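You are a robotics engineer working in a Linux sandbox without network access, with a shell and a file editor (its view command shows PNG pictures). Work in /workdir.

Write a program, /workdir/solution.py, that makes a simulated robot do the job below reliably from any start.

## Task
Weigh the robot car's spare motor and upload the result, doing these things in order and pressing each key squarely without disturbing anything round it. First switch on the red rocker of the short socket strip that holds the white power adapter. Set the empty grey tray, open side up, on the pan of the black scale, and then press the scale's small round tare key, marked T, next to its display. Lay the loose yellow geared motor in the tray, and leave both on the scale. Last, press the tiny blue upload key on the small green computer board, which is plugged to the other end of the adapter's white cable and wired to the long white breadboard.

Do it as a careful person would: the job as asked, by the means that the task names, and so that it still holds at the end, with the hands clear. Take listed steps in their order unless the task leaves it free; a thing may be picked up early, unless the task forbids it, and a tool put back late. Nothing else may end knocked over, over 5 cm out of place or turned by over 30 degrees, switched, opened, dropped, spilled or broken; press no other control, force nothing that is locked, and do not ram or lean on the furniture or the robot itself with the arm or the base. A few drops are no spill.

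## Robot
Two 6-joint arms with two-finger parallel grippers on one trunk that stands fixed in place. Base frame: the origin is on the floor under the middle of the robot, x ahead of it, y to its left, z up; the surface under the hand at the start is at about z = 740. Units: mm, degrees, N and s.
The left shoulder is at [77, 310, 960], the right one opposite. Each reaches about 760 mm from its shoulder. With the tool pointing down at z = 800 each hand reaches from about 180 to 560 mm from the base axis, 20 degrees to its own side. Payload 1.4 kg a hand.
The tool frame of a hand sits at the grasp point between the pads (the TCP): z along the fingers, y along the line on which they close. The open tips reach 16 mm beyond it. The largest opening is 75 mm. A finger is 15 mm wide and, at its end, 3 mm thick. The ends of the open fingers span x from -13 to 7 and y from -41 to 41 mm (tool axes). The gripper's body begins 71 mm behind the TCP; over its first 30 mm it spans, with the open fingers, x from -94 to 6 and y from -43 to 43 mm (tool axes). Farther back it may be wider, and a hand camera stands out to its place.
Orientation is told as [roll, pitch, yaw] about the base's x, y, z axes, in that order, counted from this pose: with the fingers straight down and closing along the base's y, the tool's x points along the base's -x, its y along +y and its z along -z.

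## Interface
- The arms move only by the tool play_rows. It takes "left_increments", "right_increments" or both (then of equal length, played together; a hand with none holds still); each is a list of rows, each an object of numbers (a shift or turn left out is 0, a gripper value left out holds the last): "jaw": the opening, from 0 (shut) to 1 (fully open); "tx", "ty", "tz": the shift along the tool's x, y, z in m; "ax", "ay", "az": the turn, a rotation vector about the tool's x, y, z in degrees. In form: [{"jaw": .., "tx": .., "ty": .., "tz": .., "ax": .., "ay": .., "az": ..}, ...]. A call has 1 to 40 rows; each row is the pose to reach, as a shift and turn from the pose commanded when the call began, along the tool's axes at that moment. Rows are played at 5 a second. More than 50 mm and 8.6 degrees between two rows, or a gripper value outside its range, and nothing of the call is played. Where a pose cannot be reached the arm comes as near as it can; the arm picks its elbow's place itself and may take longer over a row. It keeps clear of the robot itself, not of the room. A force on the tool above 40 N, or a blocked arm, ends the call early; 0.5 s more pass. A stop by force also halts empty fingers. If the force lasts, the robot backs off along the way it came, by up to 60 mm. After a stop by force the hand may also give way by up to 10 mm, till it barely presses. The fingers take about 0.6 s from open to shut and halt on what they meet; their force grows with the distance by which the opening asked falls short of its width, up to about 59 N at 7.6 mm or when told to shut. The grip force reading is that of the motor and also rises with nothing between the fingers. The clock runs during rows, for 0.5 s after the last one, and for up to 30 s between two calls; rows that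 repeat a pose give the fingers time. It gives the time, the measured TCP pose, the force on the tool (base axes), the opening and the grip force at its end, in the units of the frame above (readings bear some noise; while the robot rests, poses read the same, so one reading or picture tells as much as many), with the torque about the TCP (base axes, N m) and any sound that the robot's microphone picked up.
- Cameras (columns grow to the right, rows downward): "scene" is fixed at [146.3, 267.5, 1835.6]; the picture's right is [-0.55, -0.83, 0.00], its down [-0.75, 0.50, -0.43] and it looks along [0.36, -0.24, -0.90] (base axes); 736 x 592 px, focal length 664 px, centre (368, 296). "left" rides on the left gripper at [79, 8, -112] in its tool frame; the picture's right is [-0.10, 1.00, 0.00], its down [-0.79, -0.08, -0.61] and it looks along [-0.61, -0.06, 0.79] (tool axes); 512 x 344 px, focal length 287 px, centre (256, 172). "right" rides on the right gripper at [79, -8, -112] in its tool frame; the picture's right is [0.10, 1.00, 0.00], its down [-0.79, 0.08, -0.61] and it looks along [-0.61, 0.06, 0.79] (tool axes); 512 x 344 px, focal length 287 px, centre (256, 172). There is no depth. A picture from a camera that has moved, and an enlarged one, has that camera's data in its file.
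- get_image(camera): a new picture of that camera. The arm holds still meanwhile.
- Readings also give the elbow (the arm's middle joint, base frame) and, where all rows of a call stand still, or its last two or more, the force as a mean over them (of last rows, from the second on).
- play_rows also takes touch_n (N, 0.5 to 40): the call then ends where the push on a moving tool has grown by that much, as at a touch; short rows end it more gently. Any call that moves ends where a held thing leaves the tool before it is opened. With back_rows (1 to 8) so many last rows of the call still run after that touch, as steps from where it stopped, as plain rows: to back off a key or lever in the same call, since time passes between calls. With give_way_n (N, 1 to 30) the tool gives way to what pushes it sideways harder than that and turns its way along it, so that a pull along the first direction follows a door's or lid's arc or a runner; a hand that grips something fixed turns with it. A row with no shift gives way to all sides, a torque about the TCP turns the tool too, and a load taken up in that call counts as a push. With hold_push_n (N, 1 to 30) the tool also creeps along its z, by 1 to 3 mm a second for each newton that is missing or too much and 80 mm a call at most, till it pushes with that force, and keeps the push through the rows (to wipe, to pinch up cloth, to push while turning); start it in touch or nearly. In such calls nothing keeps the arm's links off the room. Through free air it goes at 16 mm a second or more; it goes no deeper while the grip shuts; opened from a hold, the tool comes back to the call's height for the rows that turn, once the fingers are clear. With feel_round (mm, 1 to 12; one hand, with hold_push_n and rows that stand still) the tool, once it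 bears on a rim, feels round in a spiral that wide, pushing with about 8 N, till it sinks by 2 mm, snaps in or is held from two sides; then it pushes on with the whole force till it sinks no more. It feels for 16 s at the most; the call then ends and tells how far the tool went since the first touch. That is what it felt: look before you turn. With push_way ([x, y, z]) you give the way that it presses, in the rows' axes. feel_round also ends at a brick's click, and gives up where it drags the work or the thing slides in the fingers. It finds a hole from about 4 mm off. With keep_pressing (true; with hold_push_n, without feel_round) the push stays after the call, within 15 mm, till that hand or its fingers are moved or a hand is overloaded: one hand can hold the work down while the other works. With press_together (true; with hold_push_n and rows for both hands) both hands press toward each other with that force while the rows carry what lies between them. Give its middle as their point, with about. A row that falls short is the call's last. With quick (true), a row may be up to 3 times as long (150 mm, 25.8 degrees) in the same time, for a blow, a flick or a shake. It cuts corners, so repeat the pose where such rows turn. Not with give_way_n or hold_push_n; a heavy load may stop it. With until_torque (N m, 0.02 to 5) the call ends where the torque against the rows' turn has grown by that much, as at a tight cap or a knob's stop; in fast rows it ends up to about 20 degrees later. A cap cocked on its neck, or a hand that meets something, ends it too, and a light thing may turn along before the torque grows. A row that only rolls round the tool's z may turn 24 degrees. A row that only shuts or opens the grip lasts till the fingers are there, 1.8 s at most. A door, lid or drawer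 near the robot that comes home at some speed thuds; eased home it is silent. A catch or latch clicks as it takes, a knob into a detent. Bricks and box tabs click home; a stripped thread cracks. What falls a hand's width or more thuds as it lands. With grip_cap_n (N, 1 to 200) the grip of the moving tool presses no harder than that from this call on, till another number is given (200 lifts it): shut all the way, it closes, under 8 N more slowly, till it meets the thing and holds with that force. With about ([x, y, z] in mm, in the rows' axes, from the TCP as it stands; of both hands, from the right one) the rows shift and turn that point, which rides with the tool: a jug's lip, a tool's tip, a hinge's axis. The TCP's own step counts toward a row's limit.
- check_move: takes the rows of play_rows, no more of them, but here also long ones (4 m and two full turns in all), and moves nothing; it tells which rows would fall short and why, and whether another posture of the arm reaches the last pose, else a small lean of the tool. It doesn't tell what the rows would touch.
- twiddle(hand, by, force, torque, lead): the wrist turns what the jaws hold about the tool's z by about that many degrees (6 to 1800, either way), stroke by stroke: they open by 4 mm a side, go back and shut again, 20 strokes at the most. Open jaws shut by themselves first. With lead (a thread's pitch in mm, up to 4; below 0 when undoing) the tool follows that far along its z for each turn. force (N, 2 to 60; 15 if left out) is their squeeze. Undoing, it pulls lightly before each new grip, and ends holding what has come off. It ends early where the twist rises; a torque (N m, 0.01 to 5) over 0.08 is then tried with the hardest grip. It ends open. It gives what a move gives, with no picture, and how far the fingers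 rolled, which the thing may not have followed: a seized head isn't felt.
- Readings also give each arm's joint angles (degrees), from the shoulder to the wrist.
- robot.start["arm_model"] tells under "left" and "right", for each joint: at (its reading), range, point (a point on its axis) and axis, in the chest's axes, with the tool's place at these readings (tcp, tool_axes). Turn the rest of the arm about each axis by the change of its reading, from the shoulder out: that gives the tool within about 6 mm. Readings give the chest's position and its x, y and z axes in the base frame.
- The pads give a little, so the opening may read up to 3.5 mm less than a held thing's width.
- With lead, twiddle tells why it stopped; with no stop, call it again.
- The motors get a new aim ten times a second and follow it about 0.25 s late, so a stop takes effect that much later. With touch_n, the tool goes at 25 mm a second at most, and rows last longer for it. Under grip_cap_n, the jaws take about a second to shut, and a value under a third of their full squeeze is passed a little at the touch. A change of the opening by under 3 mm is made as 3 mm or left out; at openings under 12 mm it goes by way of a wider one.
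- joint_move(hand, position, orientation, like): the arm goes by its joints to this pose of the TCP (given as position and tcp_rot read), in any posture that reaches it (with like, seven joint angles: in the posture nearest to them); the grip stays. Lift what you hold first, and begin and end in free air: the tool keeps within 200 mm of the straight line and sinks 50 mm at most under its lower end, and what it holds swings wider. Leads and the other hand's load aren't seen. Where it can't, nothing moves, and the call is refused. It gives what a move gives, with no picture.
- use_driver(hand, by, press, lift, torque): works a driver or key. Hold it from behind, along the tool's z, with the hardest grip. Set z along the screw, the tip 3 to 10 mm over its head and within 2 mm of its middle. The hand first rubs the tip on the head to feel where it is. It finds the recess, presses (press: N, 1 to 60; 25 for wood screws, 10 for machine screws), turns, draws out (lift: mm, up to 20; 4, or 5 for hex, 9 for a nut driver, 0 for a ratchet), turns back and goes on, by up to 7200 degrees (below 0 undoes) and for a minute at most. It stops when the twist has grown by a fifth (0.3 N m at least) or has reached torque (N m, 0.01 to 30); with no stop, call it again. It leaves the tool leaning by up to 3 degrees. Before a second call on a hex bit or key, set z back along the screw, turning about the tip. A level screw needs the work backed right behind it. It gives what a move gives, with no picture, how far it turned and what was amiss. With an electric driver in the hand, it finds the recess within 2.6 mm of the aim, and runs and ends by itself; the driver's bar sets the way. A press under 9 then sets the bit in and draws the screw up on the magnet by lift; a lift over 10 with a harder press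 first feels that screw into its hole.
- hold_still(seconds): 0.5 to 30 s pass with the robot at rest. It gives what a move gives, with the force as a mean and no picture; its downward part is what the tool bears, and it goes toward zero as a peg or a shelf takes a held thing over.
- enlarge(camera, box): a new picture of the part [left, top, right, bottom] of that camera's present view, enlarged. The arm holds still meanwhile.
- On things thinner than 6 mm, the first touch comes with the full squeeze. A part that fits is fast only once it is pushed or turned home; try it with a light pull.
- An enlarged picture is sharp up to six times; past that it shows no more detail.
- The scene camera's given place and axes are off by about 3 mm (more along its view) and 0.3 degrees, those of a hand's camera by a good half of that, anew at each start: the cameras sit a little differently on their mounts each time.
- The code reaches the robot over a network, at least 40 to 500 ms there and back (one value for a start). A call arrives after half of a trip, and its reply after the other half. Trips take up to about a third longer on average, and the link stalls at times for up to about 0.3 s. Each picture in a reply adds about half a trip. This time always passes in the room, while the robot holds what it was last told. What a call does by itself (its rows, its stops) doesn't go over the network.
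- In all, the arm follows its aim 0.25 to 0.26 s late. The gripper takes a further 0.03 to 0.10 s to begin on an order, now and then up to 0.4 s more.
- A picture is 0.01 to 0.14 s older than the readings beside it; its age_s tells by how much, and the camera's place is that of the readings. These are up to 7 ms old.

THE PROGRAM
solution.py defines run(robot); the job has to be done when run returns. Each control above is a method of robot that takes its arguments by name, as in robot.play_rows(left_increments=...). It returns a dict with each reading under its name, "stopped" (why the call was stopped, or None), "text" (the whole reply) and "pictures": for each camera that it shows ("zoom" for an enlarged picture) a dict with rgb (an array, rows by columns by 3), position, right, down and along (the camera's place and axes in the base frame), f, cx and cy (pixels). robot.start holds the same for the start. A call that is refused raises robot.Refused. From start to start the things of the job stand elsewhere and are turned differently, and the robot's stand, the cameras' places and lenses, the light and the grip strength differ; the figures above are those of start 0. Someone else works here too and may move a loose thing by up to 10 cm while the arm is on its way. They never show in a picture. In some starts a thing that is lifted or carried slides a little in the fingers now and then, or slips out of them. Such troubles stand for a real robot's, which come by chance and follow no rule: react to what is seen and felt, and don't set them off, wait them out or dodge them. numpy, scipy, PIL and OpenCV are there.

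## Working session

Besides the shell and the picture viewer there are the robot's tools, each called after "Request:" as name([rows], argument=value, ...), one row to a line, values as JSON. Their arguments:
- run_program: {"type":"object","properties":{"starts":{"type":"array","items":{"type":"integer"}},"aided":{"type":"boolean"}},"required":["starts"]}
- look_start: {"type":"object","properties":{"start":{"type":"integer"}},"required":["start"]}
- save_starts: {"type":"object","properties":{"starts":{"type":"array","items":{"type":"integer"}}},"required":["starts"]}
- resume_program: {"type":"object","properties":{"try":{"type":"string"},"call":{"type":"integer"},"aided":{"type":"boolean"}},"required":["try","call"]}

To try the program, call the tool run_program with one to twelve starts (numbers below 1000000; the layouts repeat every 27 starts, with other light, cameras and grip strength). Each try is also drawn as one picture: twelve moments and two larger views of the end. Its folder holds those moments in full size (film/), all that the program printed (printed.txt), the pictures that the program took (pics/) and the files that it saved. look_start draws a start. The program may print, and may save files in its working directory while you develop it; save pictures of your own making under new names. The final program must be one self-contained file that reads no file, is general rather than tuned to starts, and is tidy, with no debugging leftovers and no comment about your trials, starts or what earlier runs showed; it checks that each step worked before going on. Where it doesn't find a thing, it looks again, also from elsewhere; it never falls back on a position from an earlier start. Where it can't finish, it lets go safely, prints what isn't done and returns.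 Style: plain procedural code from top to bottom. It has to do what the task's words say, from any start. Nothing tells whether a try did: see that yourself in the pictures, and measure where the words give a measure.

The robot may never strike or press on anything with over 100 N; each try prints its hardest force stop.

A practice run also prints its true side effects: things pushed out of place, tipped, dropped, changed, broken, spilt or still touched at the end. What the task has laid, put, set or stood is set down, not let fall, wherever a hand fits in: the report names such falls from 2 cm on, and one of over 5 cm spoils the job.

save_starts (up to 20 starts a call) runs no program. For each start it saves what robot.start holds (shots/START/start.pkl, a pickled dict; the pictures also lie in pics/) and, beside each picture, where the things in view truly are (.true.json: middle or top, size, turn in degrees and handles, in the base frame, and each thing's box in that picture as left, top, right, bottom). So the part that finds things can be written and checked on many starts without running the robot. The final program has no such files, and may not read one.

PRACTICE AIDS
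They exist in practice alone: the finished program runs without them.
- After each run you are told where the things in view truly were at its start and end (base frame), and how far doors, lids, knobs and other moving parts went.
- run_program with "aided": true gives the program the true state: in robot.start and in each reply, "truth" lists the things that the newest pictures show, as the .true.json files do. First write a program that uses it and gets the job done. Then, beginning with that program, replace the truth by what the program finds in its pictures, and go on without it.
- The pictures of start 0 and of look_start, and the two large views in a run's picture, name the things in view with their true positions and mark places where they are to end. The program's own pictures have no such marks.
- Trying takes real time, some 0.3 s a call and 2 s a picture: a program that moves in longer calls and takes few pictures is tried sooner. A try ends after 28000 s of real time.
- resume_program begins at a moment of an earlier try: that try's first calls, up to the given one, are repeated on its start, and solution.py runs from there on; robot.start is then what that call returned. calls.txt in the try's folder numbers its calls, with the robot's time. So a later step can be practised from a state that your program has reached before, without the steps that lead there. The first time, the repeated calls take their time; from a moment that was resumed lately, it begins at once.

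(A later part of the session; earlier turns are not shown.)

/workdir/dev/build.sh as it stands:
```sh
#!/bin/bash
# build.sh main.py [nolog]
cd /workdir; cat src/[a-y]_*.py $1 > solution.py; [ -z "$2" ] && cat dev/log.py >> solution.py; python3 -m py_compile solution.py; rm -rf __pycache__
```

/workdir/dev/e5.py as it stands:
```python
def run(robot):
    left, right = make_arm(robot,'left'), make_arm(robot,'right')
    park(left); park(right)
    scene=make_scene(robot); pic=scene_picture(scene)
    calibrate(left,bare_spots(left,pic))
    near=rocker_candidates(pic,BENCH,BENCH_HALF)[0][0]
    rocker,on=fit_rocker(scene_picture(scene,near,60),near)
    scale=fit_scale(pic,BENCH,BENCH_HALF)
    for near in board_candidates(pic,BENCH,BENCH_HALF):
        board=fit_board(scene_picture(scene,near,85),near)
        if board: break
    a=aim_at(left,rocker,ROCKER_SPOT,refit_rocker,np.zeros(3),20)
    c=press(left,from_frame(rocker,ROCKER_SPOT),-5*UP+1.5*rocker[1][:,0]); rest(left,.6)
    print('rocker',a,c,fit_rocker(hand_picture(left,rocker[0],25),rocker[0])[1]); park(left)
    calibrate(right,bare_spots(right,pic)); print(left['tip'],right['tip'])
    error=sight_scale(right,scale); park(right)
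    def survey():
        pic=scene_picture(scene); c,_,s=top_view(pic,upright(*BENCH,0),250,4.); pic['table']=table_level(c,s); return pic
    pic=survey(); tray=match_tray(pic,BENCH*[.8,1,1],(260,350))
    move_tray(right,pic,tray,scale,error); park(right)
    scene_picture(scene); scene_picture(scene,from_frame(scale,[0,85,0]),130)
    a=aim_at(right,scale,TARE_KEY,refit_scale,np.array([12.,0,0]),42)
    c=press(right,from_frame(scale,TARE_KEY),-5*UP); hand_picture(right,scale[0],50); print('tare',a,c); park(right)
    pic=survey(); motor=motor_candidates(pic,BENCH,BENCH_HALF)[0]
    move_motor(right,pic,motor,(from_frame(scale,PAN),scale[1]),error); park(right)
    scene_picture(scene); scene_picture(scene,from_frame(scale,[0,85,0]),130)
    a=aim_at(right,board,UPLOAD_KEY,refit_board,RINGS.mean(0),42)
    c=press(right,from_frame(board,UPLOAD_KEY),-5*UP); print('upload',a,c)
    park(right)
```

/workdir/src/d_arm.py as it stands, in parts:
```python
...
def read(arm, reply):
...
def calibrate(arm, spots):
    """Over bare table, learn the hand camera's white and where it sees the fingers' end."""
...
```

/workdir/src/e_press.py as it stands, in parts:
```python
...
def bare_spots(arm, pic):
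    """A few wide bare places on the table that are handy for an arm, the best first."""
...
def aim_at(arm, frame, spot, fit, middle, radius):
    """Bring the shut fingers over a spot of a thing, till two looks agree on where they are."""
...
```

```bash
cd /workdir; python3 - <<'E'
s=open('dev/e5.py').read()
s=s.replace("    calibrate(left,bare_spots(left,pic))\n","").replace("    a=aim_at(left,","    calibrate(left,bare_spots(left,pic))\n    a=aim_at(left,")
open('dev/e5.py','w').write(s)
E
dev/build.sh dev/e5.py; wc -l src/*
```

```text
   49 src/a_head.py
  192 src/b_geom.py
  199 src/c_find.py
  278 src/d_arm.py
  105 src/e_press.py
  194 src/f_carry.py
 1017 total
```

Request:
run_program(starts=[9], aided=true)

```text
start 9: the program crashed; ended at 64 s after 50 calls; force stops 0; side effects: none; picture: runs/012_start9/film.png
truly, at the start (base frame, mm): short socket rail switch middle [619.0, 235.0, 784.0], turned to -12.0 degrees (shut -12.0, open 12.0); grey recycling tray middle [313.0, 39.0, 751.0], turned 142.0 degrees; kitchen scale pan top [540.0, -52.0, 758.0], turned 0.0 degrees; kitchen scale tare button middle [595.0, -156.0, 759.0], slid to -0.0 (shut 0.0, open 2.0); geared motor middle [310.0, -224.0, 751.0], turned -113.0 degrees; grey recycling tray floor top [313.0, 39.0, 742.0], turned 142.0 degrees; marker pen middle [430.0, -340.0, 749.0], turned -70.0 degrees; kitchen scale middle [540.0, -70.0, 749.0], turned 0.0 degrees
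truly, at the end (base frame, mm): short socket rail switch middle [621.0, 235.0, 784.0], turned to 12.0 degrees (shut -12.0, open 12.0); grey recycling tray middle [313.0, 39.0, 751.0], turned 142.0 degrees; kitchen scale pan top [540.0, -52.0, 758.0], turned 0.0 degrees; kitchen scale tare button middle [595.0, -156.0, 759.0], slid to -0.0 (shut 0.0, open 2.0); geared motor middle [310.0, -224.0, 751.0], turned -113.0 degrees; grey recycling tray floor top [313.0, 39.0, 742.0], turned 142.0 degrees; pliers middle [427.0, -520.0, 748.0], turned -98.0 degrees; marker pen middle [430.0, -340.0, 749.0], turned -70.0 degrees; insulating tape middle [490.0, -690.0, 749.0], turned -90.0 degrees; empty tape core middle [435.0, -755.0, 749.0], turned -90.0 degrees
truly, parts that move: short socket rail switch turns from -12 (shut) to 12 (open) degrees: -12 at the start, -12 to 12 on the way, 12 at the end; kitchen scale tare button slides from 0 (shut) to 2 (open) mm: -0 at the start, -0 to -0 on the way, -0 at the end; upload button slides from 0 (shut) to 1 (open) mm: -0 at the start, -0 to -0 on the way, -0 at the end
rocker True True True
[5.  0.3 9.9] [ 2.8  0.9 13.7]
Traceback (most recent call last):
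  File "solution.py", line 1088, in run
    try: _run(robot)
         ~~~~^^^^^^^
  File "solution.py", line 1037, in run
    move_tray(right,pic,tray,scale,error); park(right)
    ~~~~~~~~~^^^^^^^^^^^^^^^^^^^^^^^^^^^^
  File "solution.py", line 967, in move_tray
    if pick(arm, tray, hold, 30, refit_tray, 280, None):
       ~~~~^^^^^^^^^^^^^^^^^^^^^^^^^^^^^^^^^^^^^^^^^^^^
  File "solution.py", line 884, in pick
    travel(arm, raised(arm, grasp, 170))
    ~~~~~~^^^^^^^^^^^^^^^^^^^^^^^^^^^^^^
  File "solution.py", line 1085, in travel
    REF['p']=np.zeros(3); _travel(arm,pose); log('%.1f'%arm['reply']['time_s'],arm['hand'][0],'travel',pose_of(arm)[0],arm['joints'],'lead',np.array2string(arm['aim']-arm['joints'],precision=2),' '.join(arm['ex'])[:150])
                          ~~~~~~~^^^^^^^^^^
  File "solution.py", line 612, in travel
    raise Trouble('a place is out of the %s arm\'s reach' % arm['hand'])
<run_path>.Trouble: a place is out of the right arm's reach
```

```bash
cd /workdir/runs/012_start9; sed 's/glide\///; s/   */ /g; s/array//g' log.txt | cut -c1-170 | sed -n '8,200p'
```

```text
6.7 l travel [372.5 214.5 917.4] [15.2 21.3 89.7 68.7 89.7 -0.4] lead [ 0.01 0.57 -0.2 -0.08 0.3 0.41] 
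8.8 l calibrate/run 7 [372.9 214.6 815.1] lead [-0.05 0.81 0.06 -0.07 0.2 0.39] F [0. 0.3 2.5] o 45.1 
 pic 5
12.6 l withdraw/calibrate 6 [366.3 216.5 908. ] lead [-0.05 -0.9 -0.48 0.18 0.2 0.19] F [-0.6 -0.7 -2.3] o 45.1 
14.2 l travel [576.8 250.3 956.6] [-0.4 44.3 48.4 71. 88.6 84.1] lead [-0.12 0.84 -0.81 0.3 -0.22 0.22] 
16.7 l aim_at/run 8 [618.5 246.2 856. ] lead [ 0.04 0.91 -0.44 -0.59 -0.21 0.22] F [-7.1 0.7 0.2] o 0.0 
 pic 6
 sight 15.3 error [ 0.7 15.2 -1.1 0.5 -0.8 -2.3] tip rel [-2.6 15.3 74.9]
20.2 l aim_at/run 4 [629.1 246.9 833.2] lead [ 0.22 0.62 0.22 -0.32 0.24 0.39] F [-10.2 0.7 0.1] o 0.0 
21.8 l aim_at/run 4 [627.9 245.9 818.1] lead [ 0.25 0.39 -0.31 0.15 0.33 0.26] F [ 3.4 -0.1 0.7] o 0.0 
 pic 7
 sight 1.1 error [ 0.8 14.8 -2.1 0.7 -1.2 -2.4] tip rel [ 6.1 -0.6 37.1]
 lower to [628.2 245.9 788.7] tilt 16 q [ 1.7 62. 47.1 55.6 89. 89. ]
24.9 l creep/lower/lower 2 [ 0.8 -0.9 23.3] lead [ 0.12 0.52 0.67 -0.34 0.22 0.2 ] F [2.5 0.3 1.9] o 0.0 
26.3 l creep/lower/lower 2 [-2.5 -0.4 13.2] lead [ 0.1 0.59 -0.02 -0.18 0.23 0.24] F [-14.6 2. 0. ] o 0.0 
27.6 l creep/lower/lower 2 [-2.5 -0.3 8.9] lead [ 0.14 0.46 0.66 -0.94 0.44 0.25] F [-4.3 0.5 0.6] o 0.0 
28.8 l creep/lower/lower 2 [-0. 0.6 5.8] lead [ 0.15 0.63 0.48 -0.6 0.23 0.24] F [7. 1.2 0.8] o 0.0 
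29.9 l creep/lower/lower 2 [0.4 0. 4.9] lead [ 0.12 0.67 0.6 -0.68 -0.23 0.18] F [-1.6 -0.1 2.3] o 0.0 
31.2 l creep/lower/lower 2 [ 1.4 -0.3 3. ] lead [ 0.09 0.72 0.42 -0.19 -0.24 0.15] F [6. 0.2 0.6] o 0.0 
32.4 l creep/lower/lower 2 [2.5 0.1 0.3] lead [ 0.14 0.87 -0.12 0.8 0.16 0.19] F [3.1 0.6 2. ] o 0.0 heard: click
 LOWERED True [2.5 0.1 0.3]
 pic 8
33.9 l push/press/run/run 2 [ 2.6 0.1 -0. ] lead [0.06 1.43 0.19 0.76 0.47 0.19] F [1.7 0.8 5. ] o 0.0 
35.1 l push/press/run/run 2 [ 2.6 -0. 0.4] lead [0.16 0.56 0.53 0.25 0.26 0.18] F [-5.8 -0.3 0.8] o 0.0 
37.3 l press/run 7 [ 1.4 -0.2 26.1] lead [ 0.13 -1.53 0.21 -0.08 0.24 0.16] F [-1.3 0.3 -2.3] o 0.0 
 pic 9
41.2 l withdraw/park 7 [-27.8 2.5 126.5] lead [-0.14 -1.47 0.61 -0.5 -0.23 -0.26] F [ 2.7 -0.9 -1.1] o 0.0 
42.9 l travel [272.4 451.1 998.5] [-27.9 8.6 88.5 84. 89.4 -25.4] lead [-0.25 -0.7 0.39 0.16 -0.42 -0.41] 
44.7 r travel [ 329.9 -137.8 919. ] [31. 18.7 92.9 67.6 89.8 -0.6] lead [0.18 0.52 0.38 0. 0.21 0.63] 
46.9 r calibrate/run 7 [ 325.1 -138.7 813.5] lead [ 0.1 0.31 0.3 -0.49 0.22 0.09] F [-0.9 -0.3 1.8] o 45.1 
 pic 10
50.9 r withdraw/calibrate 7 [ 321. -141. 908.9] lead [ 0.22 -0.75 -0.49 0.14 0.22 0.21] F [-3.1 -2.4 -2.3] o 45.1 
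52.5 r travel [ 480.7 -171.3 935.2] [ 22.7 44.6 49.8 85. 90.1 -67.1] lead [-0.15 1.01 -0.66 0.24 -0.14 -0.36] 
54.6 r sight_scale/run 7 [ 500.6 -165.8 828.3] lead [-0.17 1.06 -0.23 0.29 -0.17 -0.3 ] F [-1.8 0.1 1.3] o 0.0 
 pic 11
 sight 19.5 error [ 4.7 18.8 1.9 2.1 -2.3 2.7] tip rel [-35.3 -1.5 72.1]
57.7 r sight_scale/run 2 [ 498.4 -165.8 826.3] lead [-0.23 0.83 -0.95 0.52 0.35 0.18] F [-11.9 -3.5 -1. ] o 0.0 
 pic 12
 sight 2.3 error [ 3.8 18.7 -0.2 2.7 -3. 2.4] tip rel [-43. -20.4 66.2]
61.6 r withdraw/park 6 [ 487.5 -169.1 908.6] lead [ 0.09 -1.07 -0.45 0.06 0.3 0.17] F [ 5.8 2.2 -0.9] o 0.0 
63.2 r travel [ 271.1 -450.7 995.7] [-32.9 8.1 90.2 85.9 91.6 -30.6] lead [-0.16 -0.53 -0.49 0.62 -0.21 0.03] 
 scenepic 13
 plan [313.5 50. 740. ] 140 ('hold', ([ -0. , -53.5, 6. ]), 'y', ([0., 1., 0.]), 'z', ([ 0.2, -0. , -1. ]), 'goal', ([540.6, -41.6, 758. ]), '0', 'spin -140') 0.6s
```

```bash
cd /workdir; ls; ls src dev runs; cat src/a_head.py src/b_geom.py
```

```text
dev
pics
runs
shots
solution.py
src
start0
dev:
a.png
b.png
build.sh
e1.py
e2.py
e3.py
e4.py
e5.py
kin.py
lib0.py
log.py
m0.png
m1.png
m2.png
m3.png
m4.png
mont.py
pv.py
t1.py
t10.py
t11.py
t12.py
t13.py
t2.py
t3.py
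t4.py
t5.py
t6.py
t7.py
t8.py
t9.py
util.py
vis.py

runs:
003_start4
004_start4
005_start4
006_start0
006_start6
006_start8
007_start0
007_start11
007_start13
007_start25
007_start28
007_start9
008_start28
009_start28
010_start9
011_start9
012_start9

src:
a_head.py
b_geom.py
c_find.py
d_arm.py
e_press.py
f_carry.py
"""Weigh the spare motor and upload the result.

The scene camera finds the things.  The arms' readings are off by a centimetre and some degrees, so
before each press, grasp or set-down the hand's own camera fits the known shape of the target and the
last move is made relative to that.  Lengths are in mm, angles in degrees, forces in N.
A frame is a pair (origin, axes); the axes are the columns of a rotation matrix.
"""
import cv2
import numpy as np
from scipy import ndimage
from scipy.optimize import least_squares
from scipy.spatial.transform import Rotation

UP = np.array([0.0, 0.0, 1.0])
TABLE_Z = 740.0
BENCH, BENCH_HALF = np.array([520.0, 0.0, TABLE_Z]), (355, 520)     # the part of the table that the arms reach

# The things, each in its own frame.
BEZEL = np.array([27.0, 19.0])              # black surround of the rocker; x points to the I mark
BEZEL_Z = TABLE_Z + 40
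ROCKER_SPOT = np.array([5.2, 0.0, 8.3])     # where the raised I end is pressed
DISPLAY = np.array([60.0, 24.0])            # the scale's frame sits on its display; y points to the pan
SCALE_Z = TABLE_Z + 18
PAN = np.array([0.0, 104.0, 0.0])
TARE_KEY = np.array([55.0, 0.0, 3.0])
TRAY = np.array([150.0, 110.0, 22.0])       # the frame sits in the middle of its underside
GEARBOX = np.array([36.0, 18.5, 22.0])      # the motor's frame sits under its middle; x points to the gearbox
GEARBOX_X, NECK_X = 13.5, -16.0
BOARD_Z = TABLE_Z + 4
RINGS = np.array([[0.0, 0.0, 0.0], [-60.0, 0.3, 0.0], [0.0, 47.8, 0.0], [-59.6, 46.8, 0.0]])
UPLOAD_KEY = np.array([0.5, 9.2, 11.2])     # top of the blue key, from the nearest gold ring

# The robot.
DOWN = np.diag([-1.0, 1.0, -1.0])           # the tool's axes at roll, pitch and yaw 0
CHEST = np.array([0.0, 0.0, 960.0])
JOINTS = [0, 1, 3, 4, 5, 6]                 # the readings' third joint is a dummy
PLAY = np.array([0.1, 0.6, 0.35, 0.25, 0.17, 0.15])     # lead that each joint needs, at least, against its friction
STIFFNESS = np.array([80.0, 80.0, 80.0, 10.0, 10.0, 10.0]) * np.radians(1000)       # N mm per degree
TIP = np.array([-0.5, 0.0, 16.0])           # middle of the shut fingers' end, in the tool's frame
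TIP_SIZE = np.array([11.0, 3.7])
BULK = np.array([[x, y, z] for x, z in ((-96, -87), (-96, -120), (6, -87), (70, -103), (104, -120)) for y in (-45, 45)])
STAND_X, STAND_Z = 183.0, 880.0             # the hand's bulk has to stay ahead of or above the robot's stand
SIDE = {'left': 1, 'right': -1}


class Trouble(Exception):
    """A step that can't be finished."""


# ---------------------------------------------------------------- geometry

def unit(vector):
    return np.asarray(vector, float) / np.linalg.norm(vector)


def rotation(vector):
    return cv2.Rodrigues(np.radians(np.asarray(vector, float)))[0]


def rotation_vector(matrix):
    return Rotation.from_matrix(matrix).as_rotvec(degrees=True)


def turn(axis, angle):
    return rotation(unit(axis) * angle)


def bearing(vector):
    return np.degrees(np.arctan2(vector[1], vector[0]))


def wrap(angle, period=360.0):
    return (angle + period / 2) % period - period / 2


def upright(x, y, z, yaw):
    return np.array([x, y, z], float), turn(UP, yaw)


def from_frame(frame, points):
    return frame[0] + np.asarray(points, float) @ frame[1].T


def into_frame(frame, points):
    return (np.asarray(points, float) - frame[0]) @ frame[1]


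def outline(size, corner, count):
    """Points on the straight parts of a rectangle's sides, and the outward direction at each."""
    points, outward = [], []
    for axis in (0, 1):
        for sign in (-1, 1):
            side = np.zeros((count, 3))
            side[:, axis] = sign * size[axis] / 2
            side[:, 1 - axis] = np.linspace(-1, 1, count) * (size[1 - axis] / 2 - corner)
            points.append(side)
            outward.append(np.tile(sign * np.eye(3)[axis], (count, 1)))
    return np.vstack(points), np.vstack(outward)


def silhouette(points, outward, height, eye):
    """The outline of a box seen from eye: the foot of the walls that face it, the top of the others."""
    facing = ((eye - points) * outward).sum(1) > 0
    return points + np.outer(np.where(facing, 0.5, height - 0.5), UP)


# ---------------------------------------------------------------- pictures

def project(pic, points):
    offset = np.asarray(points, float) - pic['position']
    depth = np.maximum(offset @ pic['along'], 1.0)
    return np.stack([pic['cx'] + pic['f'] * (offset @ pic['right']) / depth,
                     pic['cy'] + pic['f'] * (offset @ pic['down']) / depth], -1)


def pixel_ray(pic, pixel):
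    return unit(pic['along'] * pic['f'] + pic['right'] * (pixel[0] - pic['cx']) + pic['down'] * (pixel[1] - pic['cy']))


def sample(image, pixels):
    pixels = (pixels - 0.5).astype(np.float32)
    return cv2.remap(image, pixels[..., 0], pixels[..., 1], cv2.INTER_LINEAR, borderMode=cv2.BORDER_REPLICATE)


def in_view(pic, pixels):
    """Which pixels lie inside the picture and clear of the camera's own hand."""
    height, width = pic['rgb'].shape[:2]
    seen = (pixels[..., 0] > 1) & (pixels[..., 0] < width - 1) & (pixels[..., 1] > 1) & (pixels[..., 1] < height - 1)
    if 'opening' in pic:
        aside = np.abs(pixels[..., 0] - pic['cx']) / pic['f'] - pic['opening'] / 302
        below = (pixels[..., 1] - pic['cy']) / pic['f'] + 0.15
        spread = 0.6 + pic['opening'] / 85
        seen &= (below < 0.4) & ~((below > 0) & (aside > -0.035) & (aside < 0.03 + spread * below))
    return seen


def top_view(pic, frame, half, step):
    """The picture redrawn on the xy plane of a frame: colours, the place of each cell, and which are seen."""
    xs, ys = (np.arange(-h, h + step / 2, step) for h in np.broadcast_to(half, 2))
    places = from_frame(frame, np.stack(np.meshgrid(xs, ys, [0.0], indexing='ij'), -1)[:, :, 0])
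    pixels = project(pic, places)
    shrink = step * pic['f'] / np.linalg.norm(frame[0] - pic['position'])
    colour = cv2.GaussianBlur(pic['colour'], (0, 0), max(0.4, 0.4 * shrink))
    return sample(colour, pixels), places, in_view(pic, pixels)


def table_level(colour, seen):
    grey = colour[..., 1][seen]
    return np.median(grey[grey >= np.percentile(grey, 65)])


def redness(colour):
    return (colour[..., 0] - colour[..., 1:].max(-1)) / (colour[..., 0] + 20)


def yellowness(colour):
    return (colour[..., :2].min(-1) - colour[..., 2]) / (colour[..., :2].max(-1) + 20)


def greenness(colour):
    return (2 * colour[..., 1] - colour[..., 0] - colour[..., 2]) / (colour[..., 1] + 20)


def blueness(colour):
    return (colour[..., 2] - colour[..., 0]) / (colour[..., 2] + 20)


def blobs(mask, places, least, most):
    """The patches of a top view with an area between two bounds: (frame along the long side, length, width, cells)."""
    step = np.linalg.norm(places[1, 0] - places[0, 0])
    labels, count = ndimage.label(mask, np.ones((3, 3)))
    areas = np.bincount(labels.ravel()) * step ** 2
    found = []
    for label in range(1, count + 1):
        if least <= areas[label] <= most:
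            cells = labels == label
            (x, y), (length, width), yaw = cv2.minAreaRect(places[cells][:, :2].astype(np.float32))
            if width > length:
                length, width, yaw = width, length, yaw + 90
            found.append((upright(x, y, places[0, 0, 2], yaw), length + step, width + step, cells))
    return found


def colour_at(pic, frame, points):
    return sample(pic['colour'], project(pic, from_frame(frame, points))[None])[0]


def fit_frame(pic, frame, points, pixels, normals, noise, height):
    """Move a frame that lies about level at a height till its points fall on the pixels, along the normals.

    Returns the frame and each point's misfit in mm.
    """
    scale = np.linalg.norm(frame[0] - pic['position']) / pic['f']
    height_slack, lean_slack = pic['slack']

    def moved(x):
        return frame[0] + x[:3], rotation(x[3:]) @ frame[1]

    def misfit(x):
        return ((project(pic, from_frame(moved(x), points)) - pixels) * normals).sum(1) * scale

    def cost(x):
        origin, axes = moved(x)
        error = misfit(x) / noise
        return np.r_[np.sign(error) * np.sqrt(np.log1p(error ** 2)) * min(1.0, 4 / len(error) ** 0.5),
                     (origin[2] - height) / height_slack, np.degrees(axes[:2, 2]) / lean_slack]

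    best = least_squares(cost, np.zeros(6), x_scale=1.0).x
    return moved(best), misfit(best)


def fit_edges(pic, image, frame, model, reaches, height, outermost=0.99):
    """Fit a frame to the edges at which an image falls off outward; model(eye) gives the points and directions.

    Of the edges across each point, the last one with this share of the steepest's slope is taken.
    Returns the frame and which points are seen and lie on such an edge.
    """
    scale = np.linalg.norm(frame[0] - pic['position']) / pic['f']
    for reach in reaches:
        points, outward = model(into_frame(frame, pic['position']))
        steps = np.linspace(-1.3, 1.3, 53) * reach
        pixels = project(pic, from_frame(frame, points[:, None] + steps[:, None] * outward[:, None]))
        blur = max(1.0, 0.8 * scale / (steps[1] - steps[0]))
        fall = -ndimage.gaussian_filter1d(sample(image, pixels), blur, axis=1, order=1, mode='nearest')
        before, top, after = fall[:, 5:-7], fall[:, 6:-6], fall[:, 7:-5]
        peaks = (top >= np.maximum(before, after)) & (top >= outermost * top.max(1, keepdims=True))
        rows, peak = np.arange(len(points)), peaks.shape[1] - 1 - peaks[:, ::-1].argmax(1)
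        before, top, after = before[rows, peak], top[rows, peak], after[rows, peak]
        shift = np.clip(0.5 * (after - before) / np.maximum(2 * top - before - after, 1e-9), -0.5, 0.5)
        found = pixels[rows, peak + 6] + shift[:, None] * (pixels[rows, peak + 7] - pixels[rows, peak + 6])
        good = in_view(pic, pixels[:, 6:-6]).all(1) & peaks.any(1)
        if good.any():
            good &= top > 0.2 * np.percentile(top[good], 80)
        if good.sum() < 12:
            return frame, np.zeros_like(good)
        tangent = project(pic, from_frame(frame, points + np.cross(UP, outward))) - pixels[:, 26]
        normals = tangent[:, ::-1] * [1, -1] / np.linalg.norm(tangent, axis=1)[:, None]
        noise = max(reach / 5, scale)
        frame, misfit = fit_frame(pic, frame, points[good], found[good], normals[good], noise, height)
    good[good] = np.abs(misfit) < 1.7 * noise
    return frame, good
```

```bash
cd /workdir; cat src/c_find.py
```

```text
# ---------------------------------------------------------------- finding the things in a picture

def rocker_candidates(pic, centre, half):
    """Small red patches on a light housing."""
    colour, places, seen = top_view(pic, upright(*centre[:2], BEZEL_Z + 6, 0), half, max(half) / 350)
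    light = 0.55 * table_level(colour, seen)
    found = []
    for frame, length, width, _ in blobs(ndimage.binary_closing(redness(colour) > 0.25) & seen, places, 120, 600):
        round_it = colour_at(pic, frame, outline(BEZEL + 16, 0, 10)[0])
        share = np.mean((round_it[:, 1] > light) & (redness(round_it) < 0.1))
        if 14 < length < 31 and 8 < width < 26 and share > 0.6:
            found.append((share, frame))
    return [frame for _, frame in sorted(found, key=lambda item: -item[0])]


def fit_rocker(pic, near):
    """The bezel's frame and whether the I end is down, from a close picture."""
    colour, places, seen = top_view(pic, upright(*near[:2], BEZEL_Z, 0), 55, 0.25)
    red = redness(colour) > 0.3
    body = ndimage.binary_opening(seen & (red | (colour[..., 1] < 0.45 * table_level(colour, seen))), iterations=4)
    for frame, _, _, cells in blobs(ndimage.binary_fill_holes(body), places, 300, 1000):
        if red[cells].mean() < 0.2:
            continue
        frame, good = fit_edges(pic, -pic['colour'].max(-1), frame, lambda eye: outline(BEZEL, 0.5, 30),
                                (3.0, 2.0, 1.0, 0.6), BEZEL_Z)
        sides = np.sort(good.reshape(4, -1).mean(1))
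        if sides[0] < 0.06 or sides[2] < 0.6:
            continue
        face = (from_frame(frame, 7 * UP), frame[1])
        colour, places, seen = top_view(pic, face, (9.0, 4.4), 0.1)
        spots = into_frame(face, places)
        marks = [spots[seen & (redness(colour) < 0.2) & (colour[..., 1] > 1.5 * np.median(colour[..., 1]))
                       & (spots[..., 0] * end > 1)] for end in (1, -1)]
        if min(len(mark) for mark in marks) < 150:
            continue
        bar, ring = sorted(marks, key=lambda mark: mark[:, 1].std())
        eye = into_frame(face, pic['position'])
        bar_is_down = (bar[:, 1].mean() - ring[:, 1].mean()) * eye[1] > 0
        return (frame[0], frame[1] @ turn(UP, 0 if bar[0, 0] > 0 else 180)), bar_is_down
    return None, None


def display_glow(colour):
    """High on the scale's pale green display, low on its black glass even where that shines."""
    return colour[..., 1] + 5 * (2 * colour[..., 1] - colour[..., 0] - colour[..., 2])


def fit_scale(pic, centre, half):
    """The scale's frame, from its display and the dark pan on one side of it."""
    colour, places, seen = top_view(pic, upright(*centre[:2], SCALE_Z, 0), half, max(half) / 350)
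    level = table_level(colour, seen)
    pale = seen & (greenness(colour) > 0.04) & (yellowness(colour) < 0.1) & (colour[..., 1] > 0.55 * level)
    pale = ndimage.binary_fill_holes(ndimage.binary_closing(pale, iterations=2))
    for frame, length, width, cells in blobs(ndimage.binary_opening(pale, iterations=2), places, 800, 2200):
        if not (48 < length < 76 and 18 < width < 36):
            continue
        beside = np.c_[np.linspace(-60, 60, 25), np.full(25, 34.0), np.zeros(25)]
        ahead, behind = (colour_at(pic, frame, beside * [1, side, 1])[:, 1] for side in (1, -1))
        if np.percentile(ahead, 30) > np.percentile(behind, 30):
            frame = (frame[0], frame[1] @ turn(UP, 180))
        size = 2 * int(3 * pic['f'] / np.linalg.norm(frame[0] - pic['position'])) + 1
        glow = cv2.morphologyEx(display_glow(pic['colour']), cv2.MORPH_CLOSE, np.ones((size, size), np.uint8))
        last = 1.0 if 'opening' in pic else 2.5
        frame, good = fit_edges(pic, glow, frame, lambda eye: outline(DISPLAY, 2, 20), (5.0, 2.5, last), SCALE_Z)
        if good.mean() > 0.6:
            return frame
    return None


def match_tray(pic, centre, half):
    """The best place for a blue-grey rectangle of the tray's size with the lighter table round it, or None."""
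    step = 2.5
    colour, places, seen = top_view(pic, upright(*centre[:2], TABLE_Z + 12, 0), half, step)
    grey = colour[..., 1] / table_level(colour, seen)
    like = seen & (grey > 0.33) & (grey < 0.76) & (np.abs(cv2.blur(blueness(colour), (3, 3)) - 0.07) < 0.05)
    shade = np.where(seen, np.log(np.clip(grey, 0.45, 0.9)), 0).astype(np.float32)
    spots = np.stack(np.meshgrid(*[np.arange(-42, 43) * step] * 2, [0.0], indexing='ij'), -1)[:, :, 0]

    def mean_over(image, part):
        total, known = (cv2.filter2D(layer.astype(np.float32), -1, part / part.sum(), borderType=cv2.BORDER_CONSTANT)
                        for layer in (image, seen))
        return total / np.maximum(known, 0.4)

    best = (0.2, None)
    for yaw in np.arange(0, 180, 4.0):
        beyond = (np.abs(spots @ turn(UP, yaw))[..., :2] - TRAY[:2] / 2).max(-1)
        contrast = mean_over(shade, (beyond > 2) & (beyond < 9)) - mean_over(shade, (beyond < 0) & (beyond > -7))
        score = contrast * np.minimum(mean_over(like, beyond < -12) / 0.7, 1)
        cell = np.unravel_index(score.argmax(), score.shape)
        if score[cell] > best[0]:
            best = (score[cell], upright(*places[cell][:2], TABLE_Z, yaw))
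    return best[1]


def tray_model(eye):
    points, outward = outline(TRAY, 9, 30)
    return silhouette(points, outward, TRAY[2], eye), outward


def fit_tray(pic, frame):
    """The tray's frame, from its dark outline against the table."""
    shade = 3 * blueness(pic['colour']) - np.log(pic['colour'][..., 1] + 10)
    frame, good = fit_edges(pic, shade, frame, tray_model, (12.0, 8.0, 5.0, 3.5), frame[0][2], 0.4)
    return frame if good.mean() > 0.4 and good.reshape(4, -1).sum(1).min() >= 3 else None


def motor_candidates(pic, centre, half):
    """Yellow patches of the gearbox's size with the dark can at one end, the freest first."""
    colour, places, seen = top_view(pic, upright(*centre[:2], TABLE_Z + 14, 0), half, max(half) / 350)
    level = table_level(colour, seen)
    yellow = ndimage.binary_opening(seen & (yellowness(colour) > 0.4), iterations=2)
    found = []
    for frame, length, width, _ in blobs(yellow, places, 550, 2000):
        if not (36 < length < 72 and 14 < width < 38 and length > 1.35 * width):
            continue
        tail = np.array([[length / 2 + x, y, 0] for x in range(2, 14) for y in (-5, 0, 5)])
        ahead, behind = (colour_at(pic, frame, tail * [side, 1, 1])[:, 1] for side in (1, -1))
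        if ahead.std() + np.abs(ahead - level).mean() > behind.std() + np.abs(behind - level).mean():
            frame = (frame[0], frame[1] @ turn(UP, 180))
        frame = (from_frame(frame, [-8, 0, -14]), frame[1])
        round_it = colour_at(pic, frame, outline((92, 56), 0, 15)[0] + 5 * UP)
        found.append((np.mean(np.abs(np.diff(round_it[:, 1])) < 0.08 * level), frame))
    return [frame for calm, frame in sorted(found, key=lambda item: -item[0]) if calm > 0.65]


def motor_model(eye):
    points, outward = outline(GEARBOX, 4, 20)
    points = silhouette(points + [GEARBOX_X, 0, 0], outward, GEARBOX[2], eye)
    points[:20] = np.c_[np.full(20, NECK_X), np.linspace(-3, 3, 20), np.full(20, GEARBOX[2] - 0.3)]
    return points, outward


def fit_motor(pic, frame):
    """The motor's frame, from the outline of its yellow part."""
    frame, good = fit_edges(pic, yellowness(pic['colour']), frame, motor_model, (8.0, 4.0, 2.0, 1.5), frame[0][2])
    return frame if good.mean() > 0.55 else None


def board_candidates(pic, centre, half):
    """Places that are rich in the green of a circuit board, the richest first."""
    step = 2.0
    colour, places, seen = top_view(pic, upright(*centre[:2], BOARD_Z + 4, 0), half, step)
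    green = ndimage.gaussian_filter((seen & (greenness(colour) > 0.08)).astype(float), 18 / step)
    peaks = (green == ndimage.maximum_filter(green, int(60 / step))) & (green > 0.05)
    return list(places[peaks][np.argsort(-green[peaks])])


def fit_board(pic, near):
    """The board's frame, from its gold mounting rings and the blue key beside one of them."""
    step = 0.2
    colour, places, seen = top_view(pic, upright(*near[:2], BOARD_Z, 0), 80, step)
    radius = np.hypot(*np.mgrid[-20:21, -20:21]) * step
    band, rest = (radius > 1.5) & (radius < 2.5), (radius < 0.9) | ((radius > 3.2) & (radius < 4))
    gold = np.clip(yellowness(colour) / 0.35, 0, 1) * (redness(colour) > -0.03) * seen
    score = cv2.filter2D(gold, -1, band / band.sum() - rest / rest.sum())
    cells = np.argwhere((score == ndimage.maximum_filter(score, 21)) & (score > 0.3))
    rings = np.array([places[tuple(cell)] for cell in cells]).reshape(-1, 3)
    blue = ndimage.binary_opening(seen & (blueness(colour) > 0.35), radius < 1.6)
    best = (0.0, None)
    for key_frame, _, _, _ in blobs(blue, places, 12, 110):
        key = project(pic, key_frame[0])
        for first in rings[np.linalg.norm(rings - key_frame[0], axis=1) < 24]:
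            for other, model in ((ring, model) for ring in rings for model in RINGS[1:3]):
                stretch = np.linalg.norm(other - first) / np.linalg.norm(model)
                frame = (first, turn(UP, bearing(other - first) - bearing(model)))
                middle = UPLOAD_KEY - 3.8 * UP
                off = np.linalg.norm(np.cross(from_frame(frame, middle) - pic['position'], pixel_ray(pic, key)))
                if not 0.8 < stretch < 1.25 or off > 4:
                    continue
                gaps = np.linalg.norm(from_frame(frame, RINGS * stretch)[:, None] - rings, axis=2)
                matched = gaps.min(1) < 9
                points = np.vstack([RINGS[matched], middle])
                pixels = np.vstack([project(pic, rings[gaps.argmin(1)[matched]]), key])
                weights = np.repeat(np.r_[np.ones(matched.sum()), 0.3], 2)[:, None]
                frame, misfit = fit_frame(pic, frame, np.repeat(points, 2, 0), np.repeat(pixels, 2, 0),
                                          np.tile(np.eye(2), (len(points), 1)) * weights, 0.4, BOARD_Z)
                close = np.linalg.norm(misfit.reshape(-1, 2), axis=1) < 0.6
                merit = close.sum() - np.abs(misfit).mean()
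                if close[-1] and close.sum() >= (4 if 'opening' in pic else 3) and merit > best[0]:
                    best = (merit, frame)
    return best[1]


def fit_fingertip(pic, corner, across):
    """The line of sight to a fingertip that stands dark against the table near the given point, or None."""
    along = unit(corner - pic['position'])
    outward = unit(np.cross(along, across)) * np.sign(np.cross(along, across) @ -pic['down'])
    colour, places, _ = top_view(pic, (corner, np.c_[np.cross(outward, along), outward, along]), 7, 0.05)
    grey = colour[..., 1]
    dark, light = np.percentile(grey[:, :10], 10), np.percentile(grey[:, -20:], 50)
    finger = grey < np.hypot(dark, light) / 2 ** 0.5
    widths = finger.sum(0)
    if light < 1.4 * dark or widths[-20:].any() or not widths[:10].all():
        return None
    end = np.flatnonzero(widths > 16)[-1]
    middle = int(np.flatnonzero(finger[:, end - 10]).mean())
    return unit(places[middle, end] - pic['position']) if 30 < widths[end - 10] < 90 else None
```

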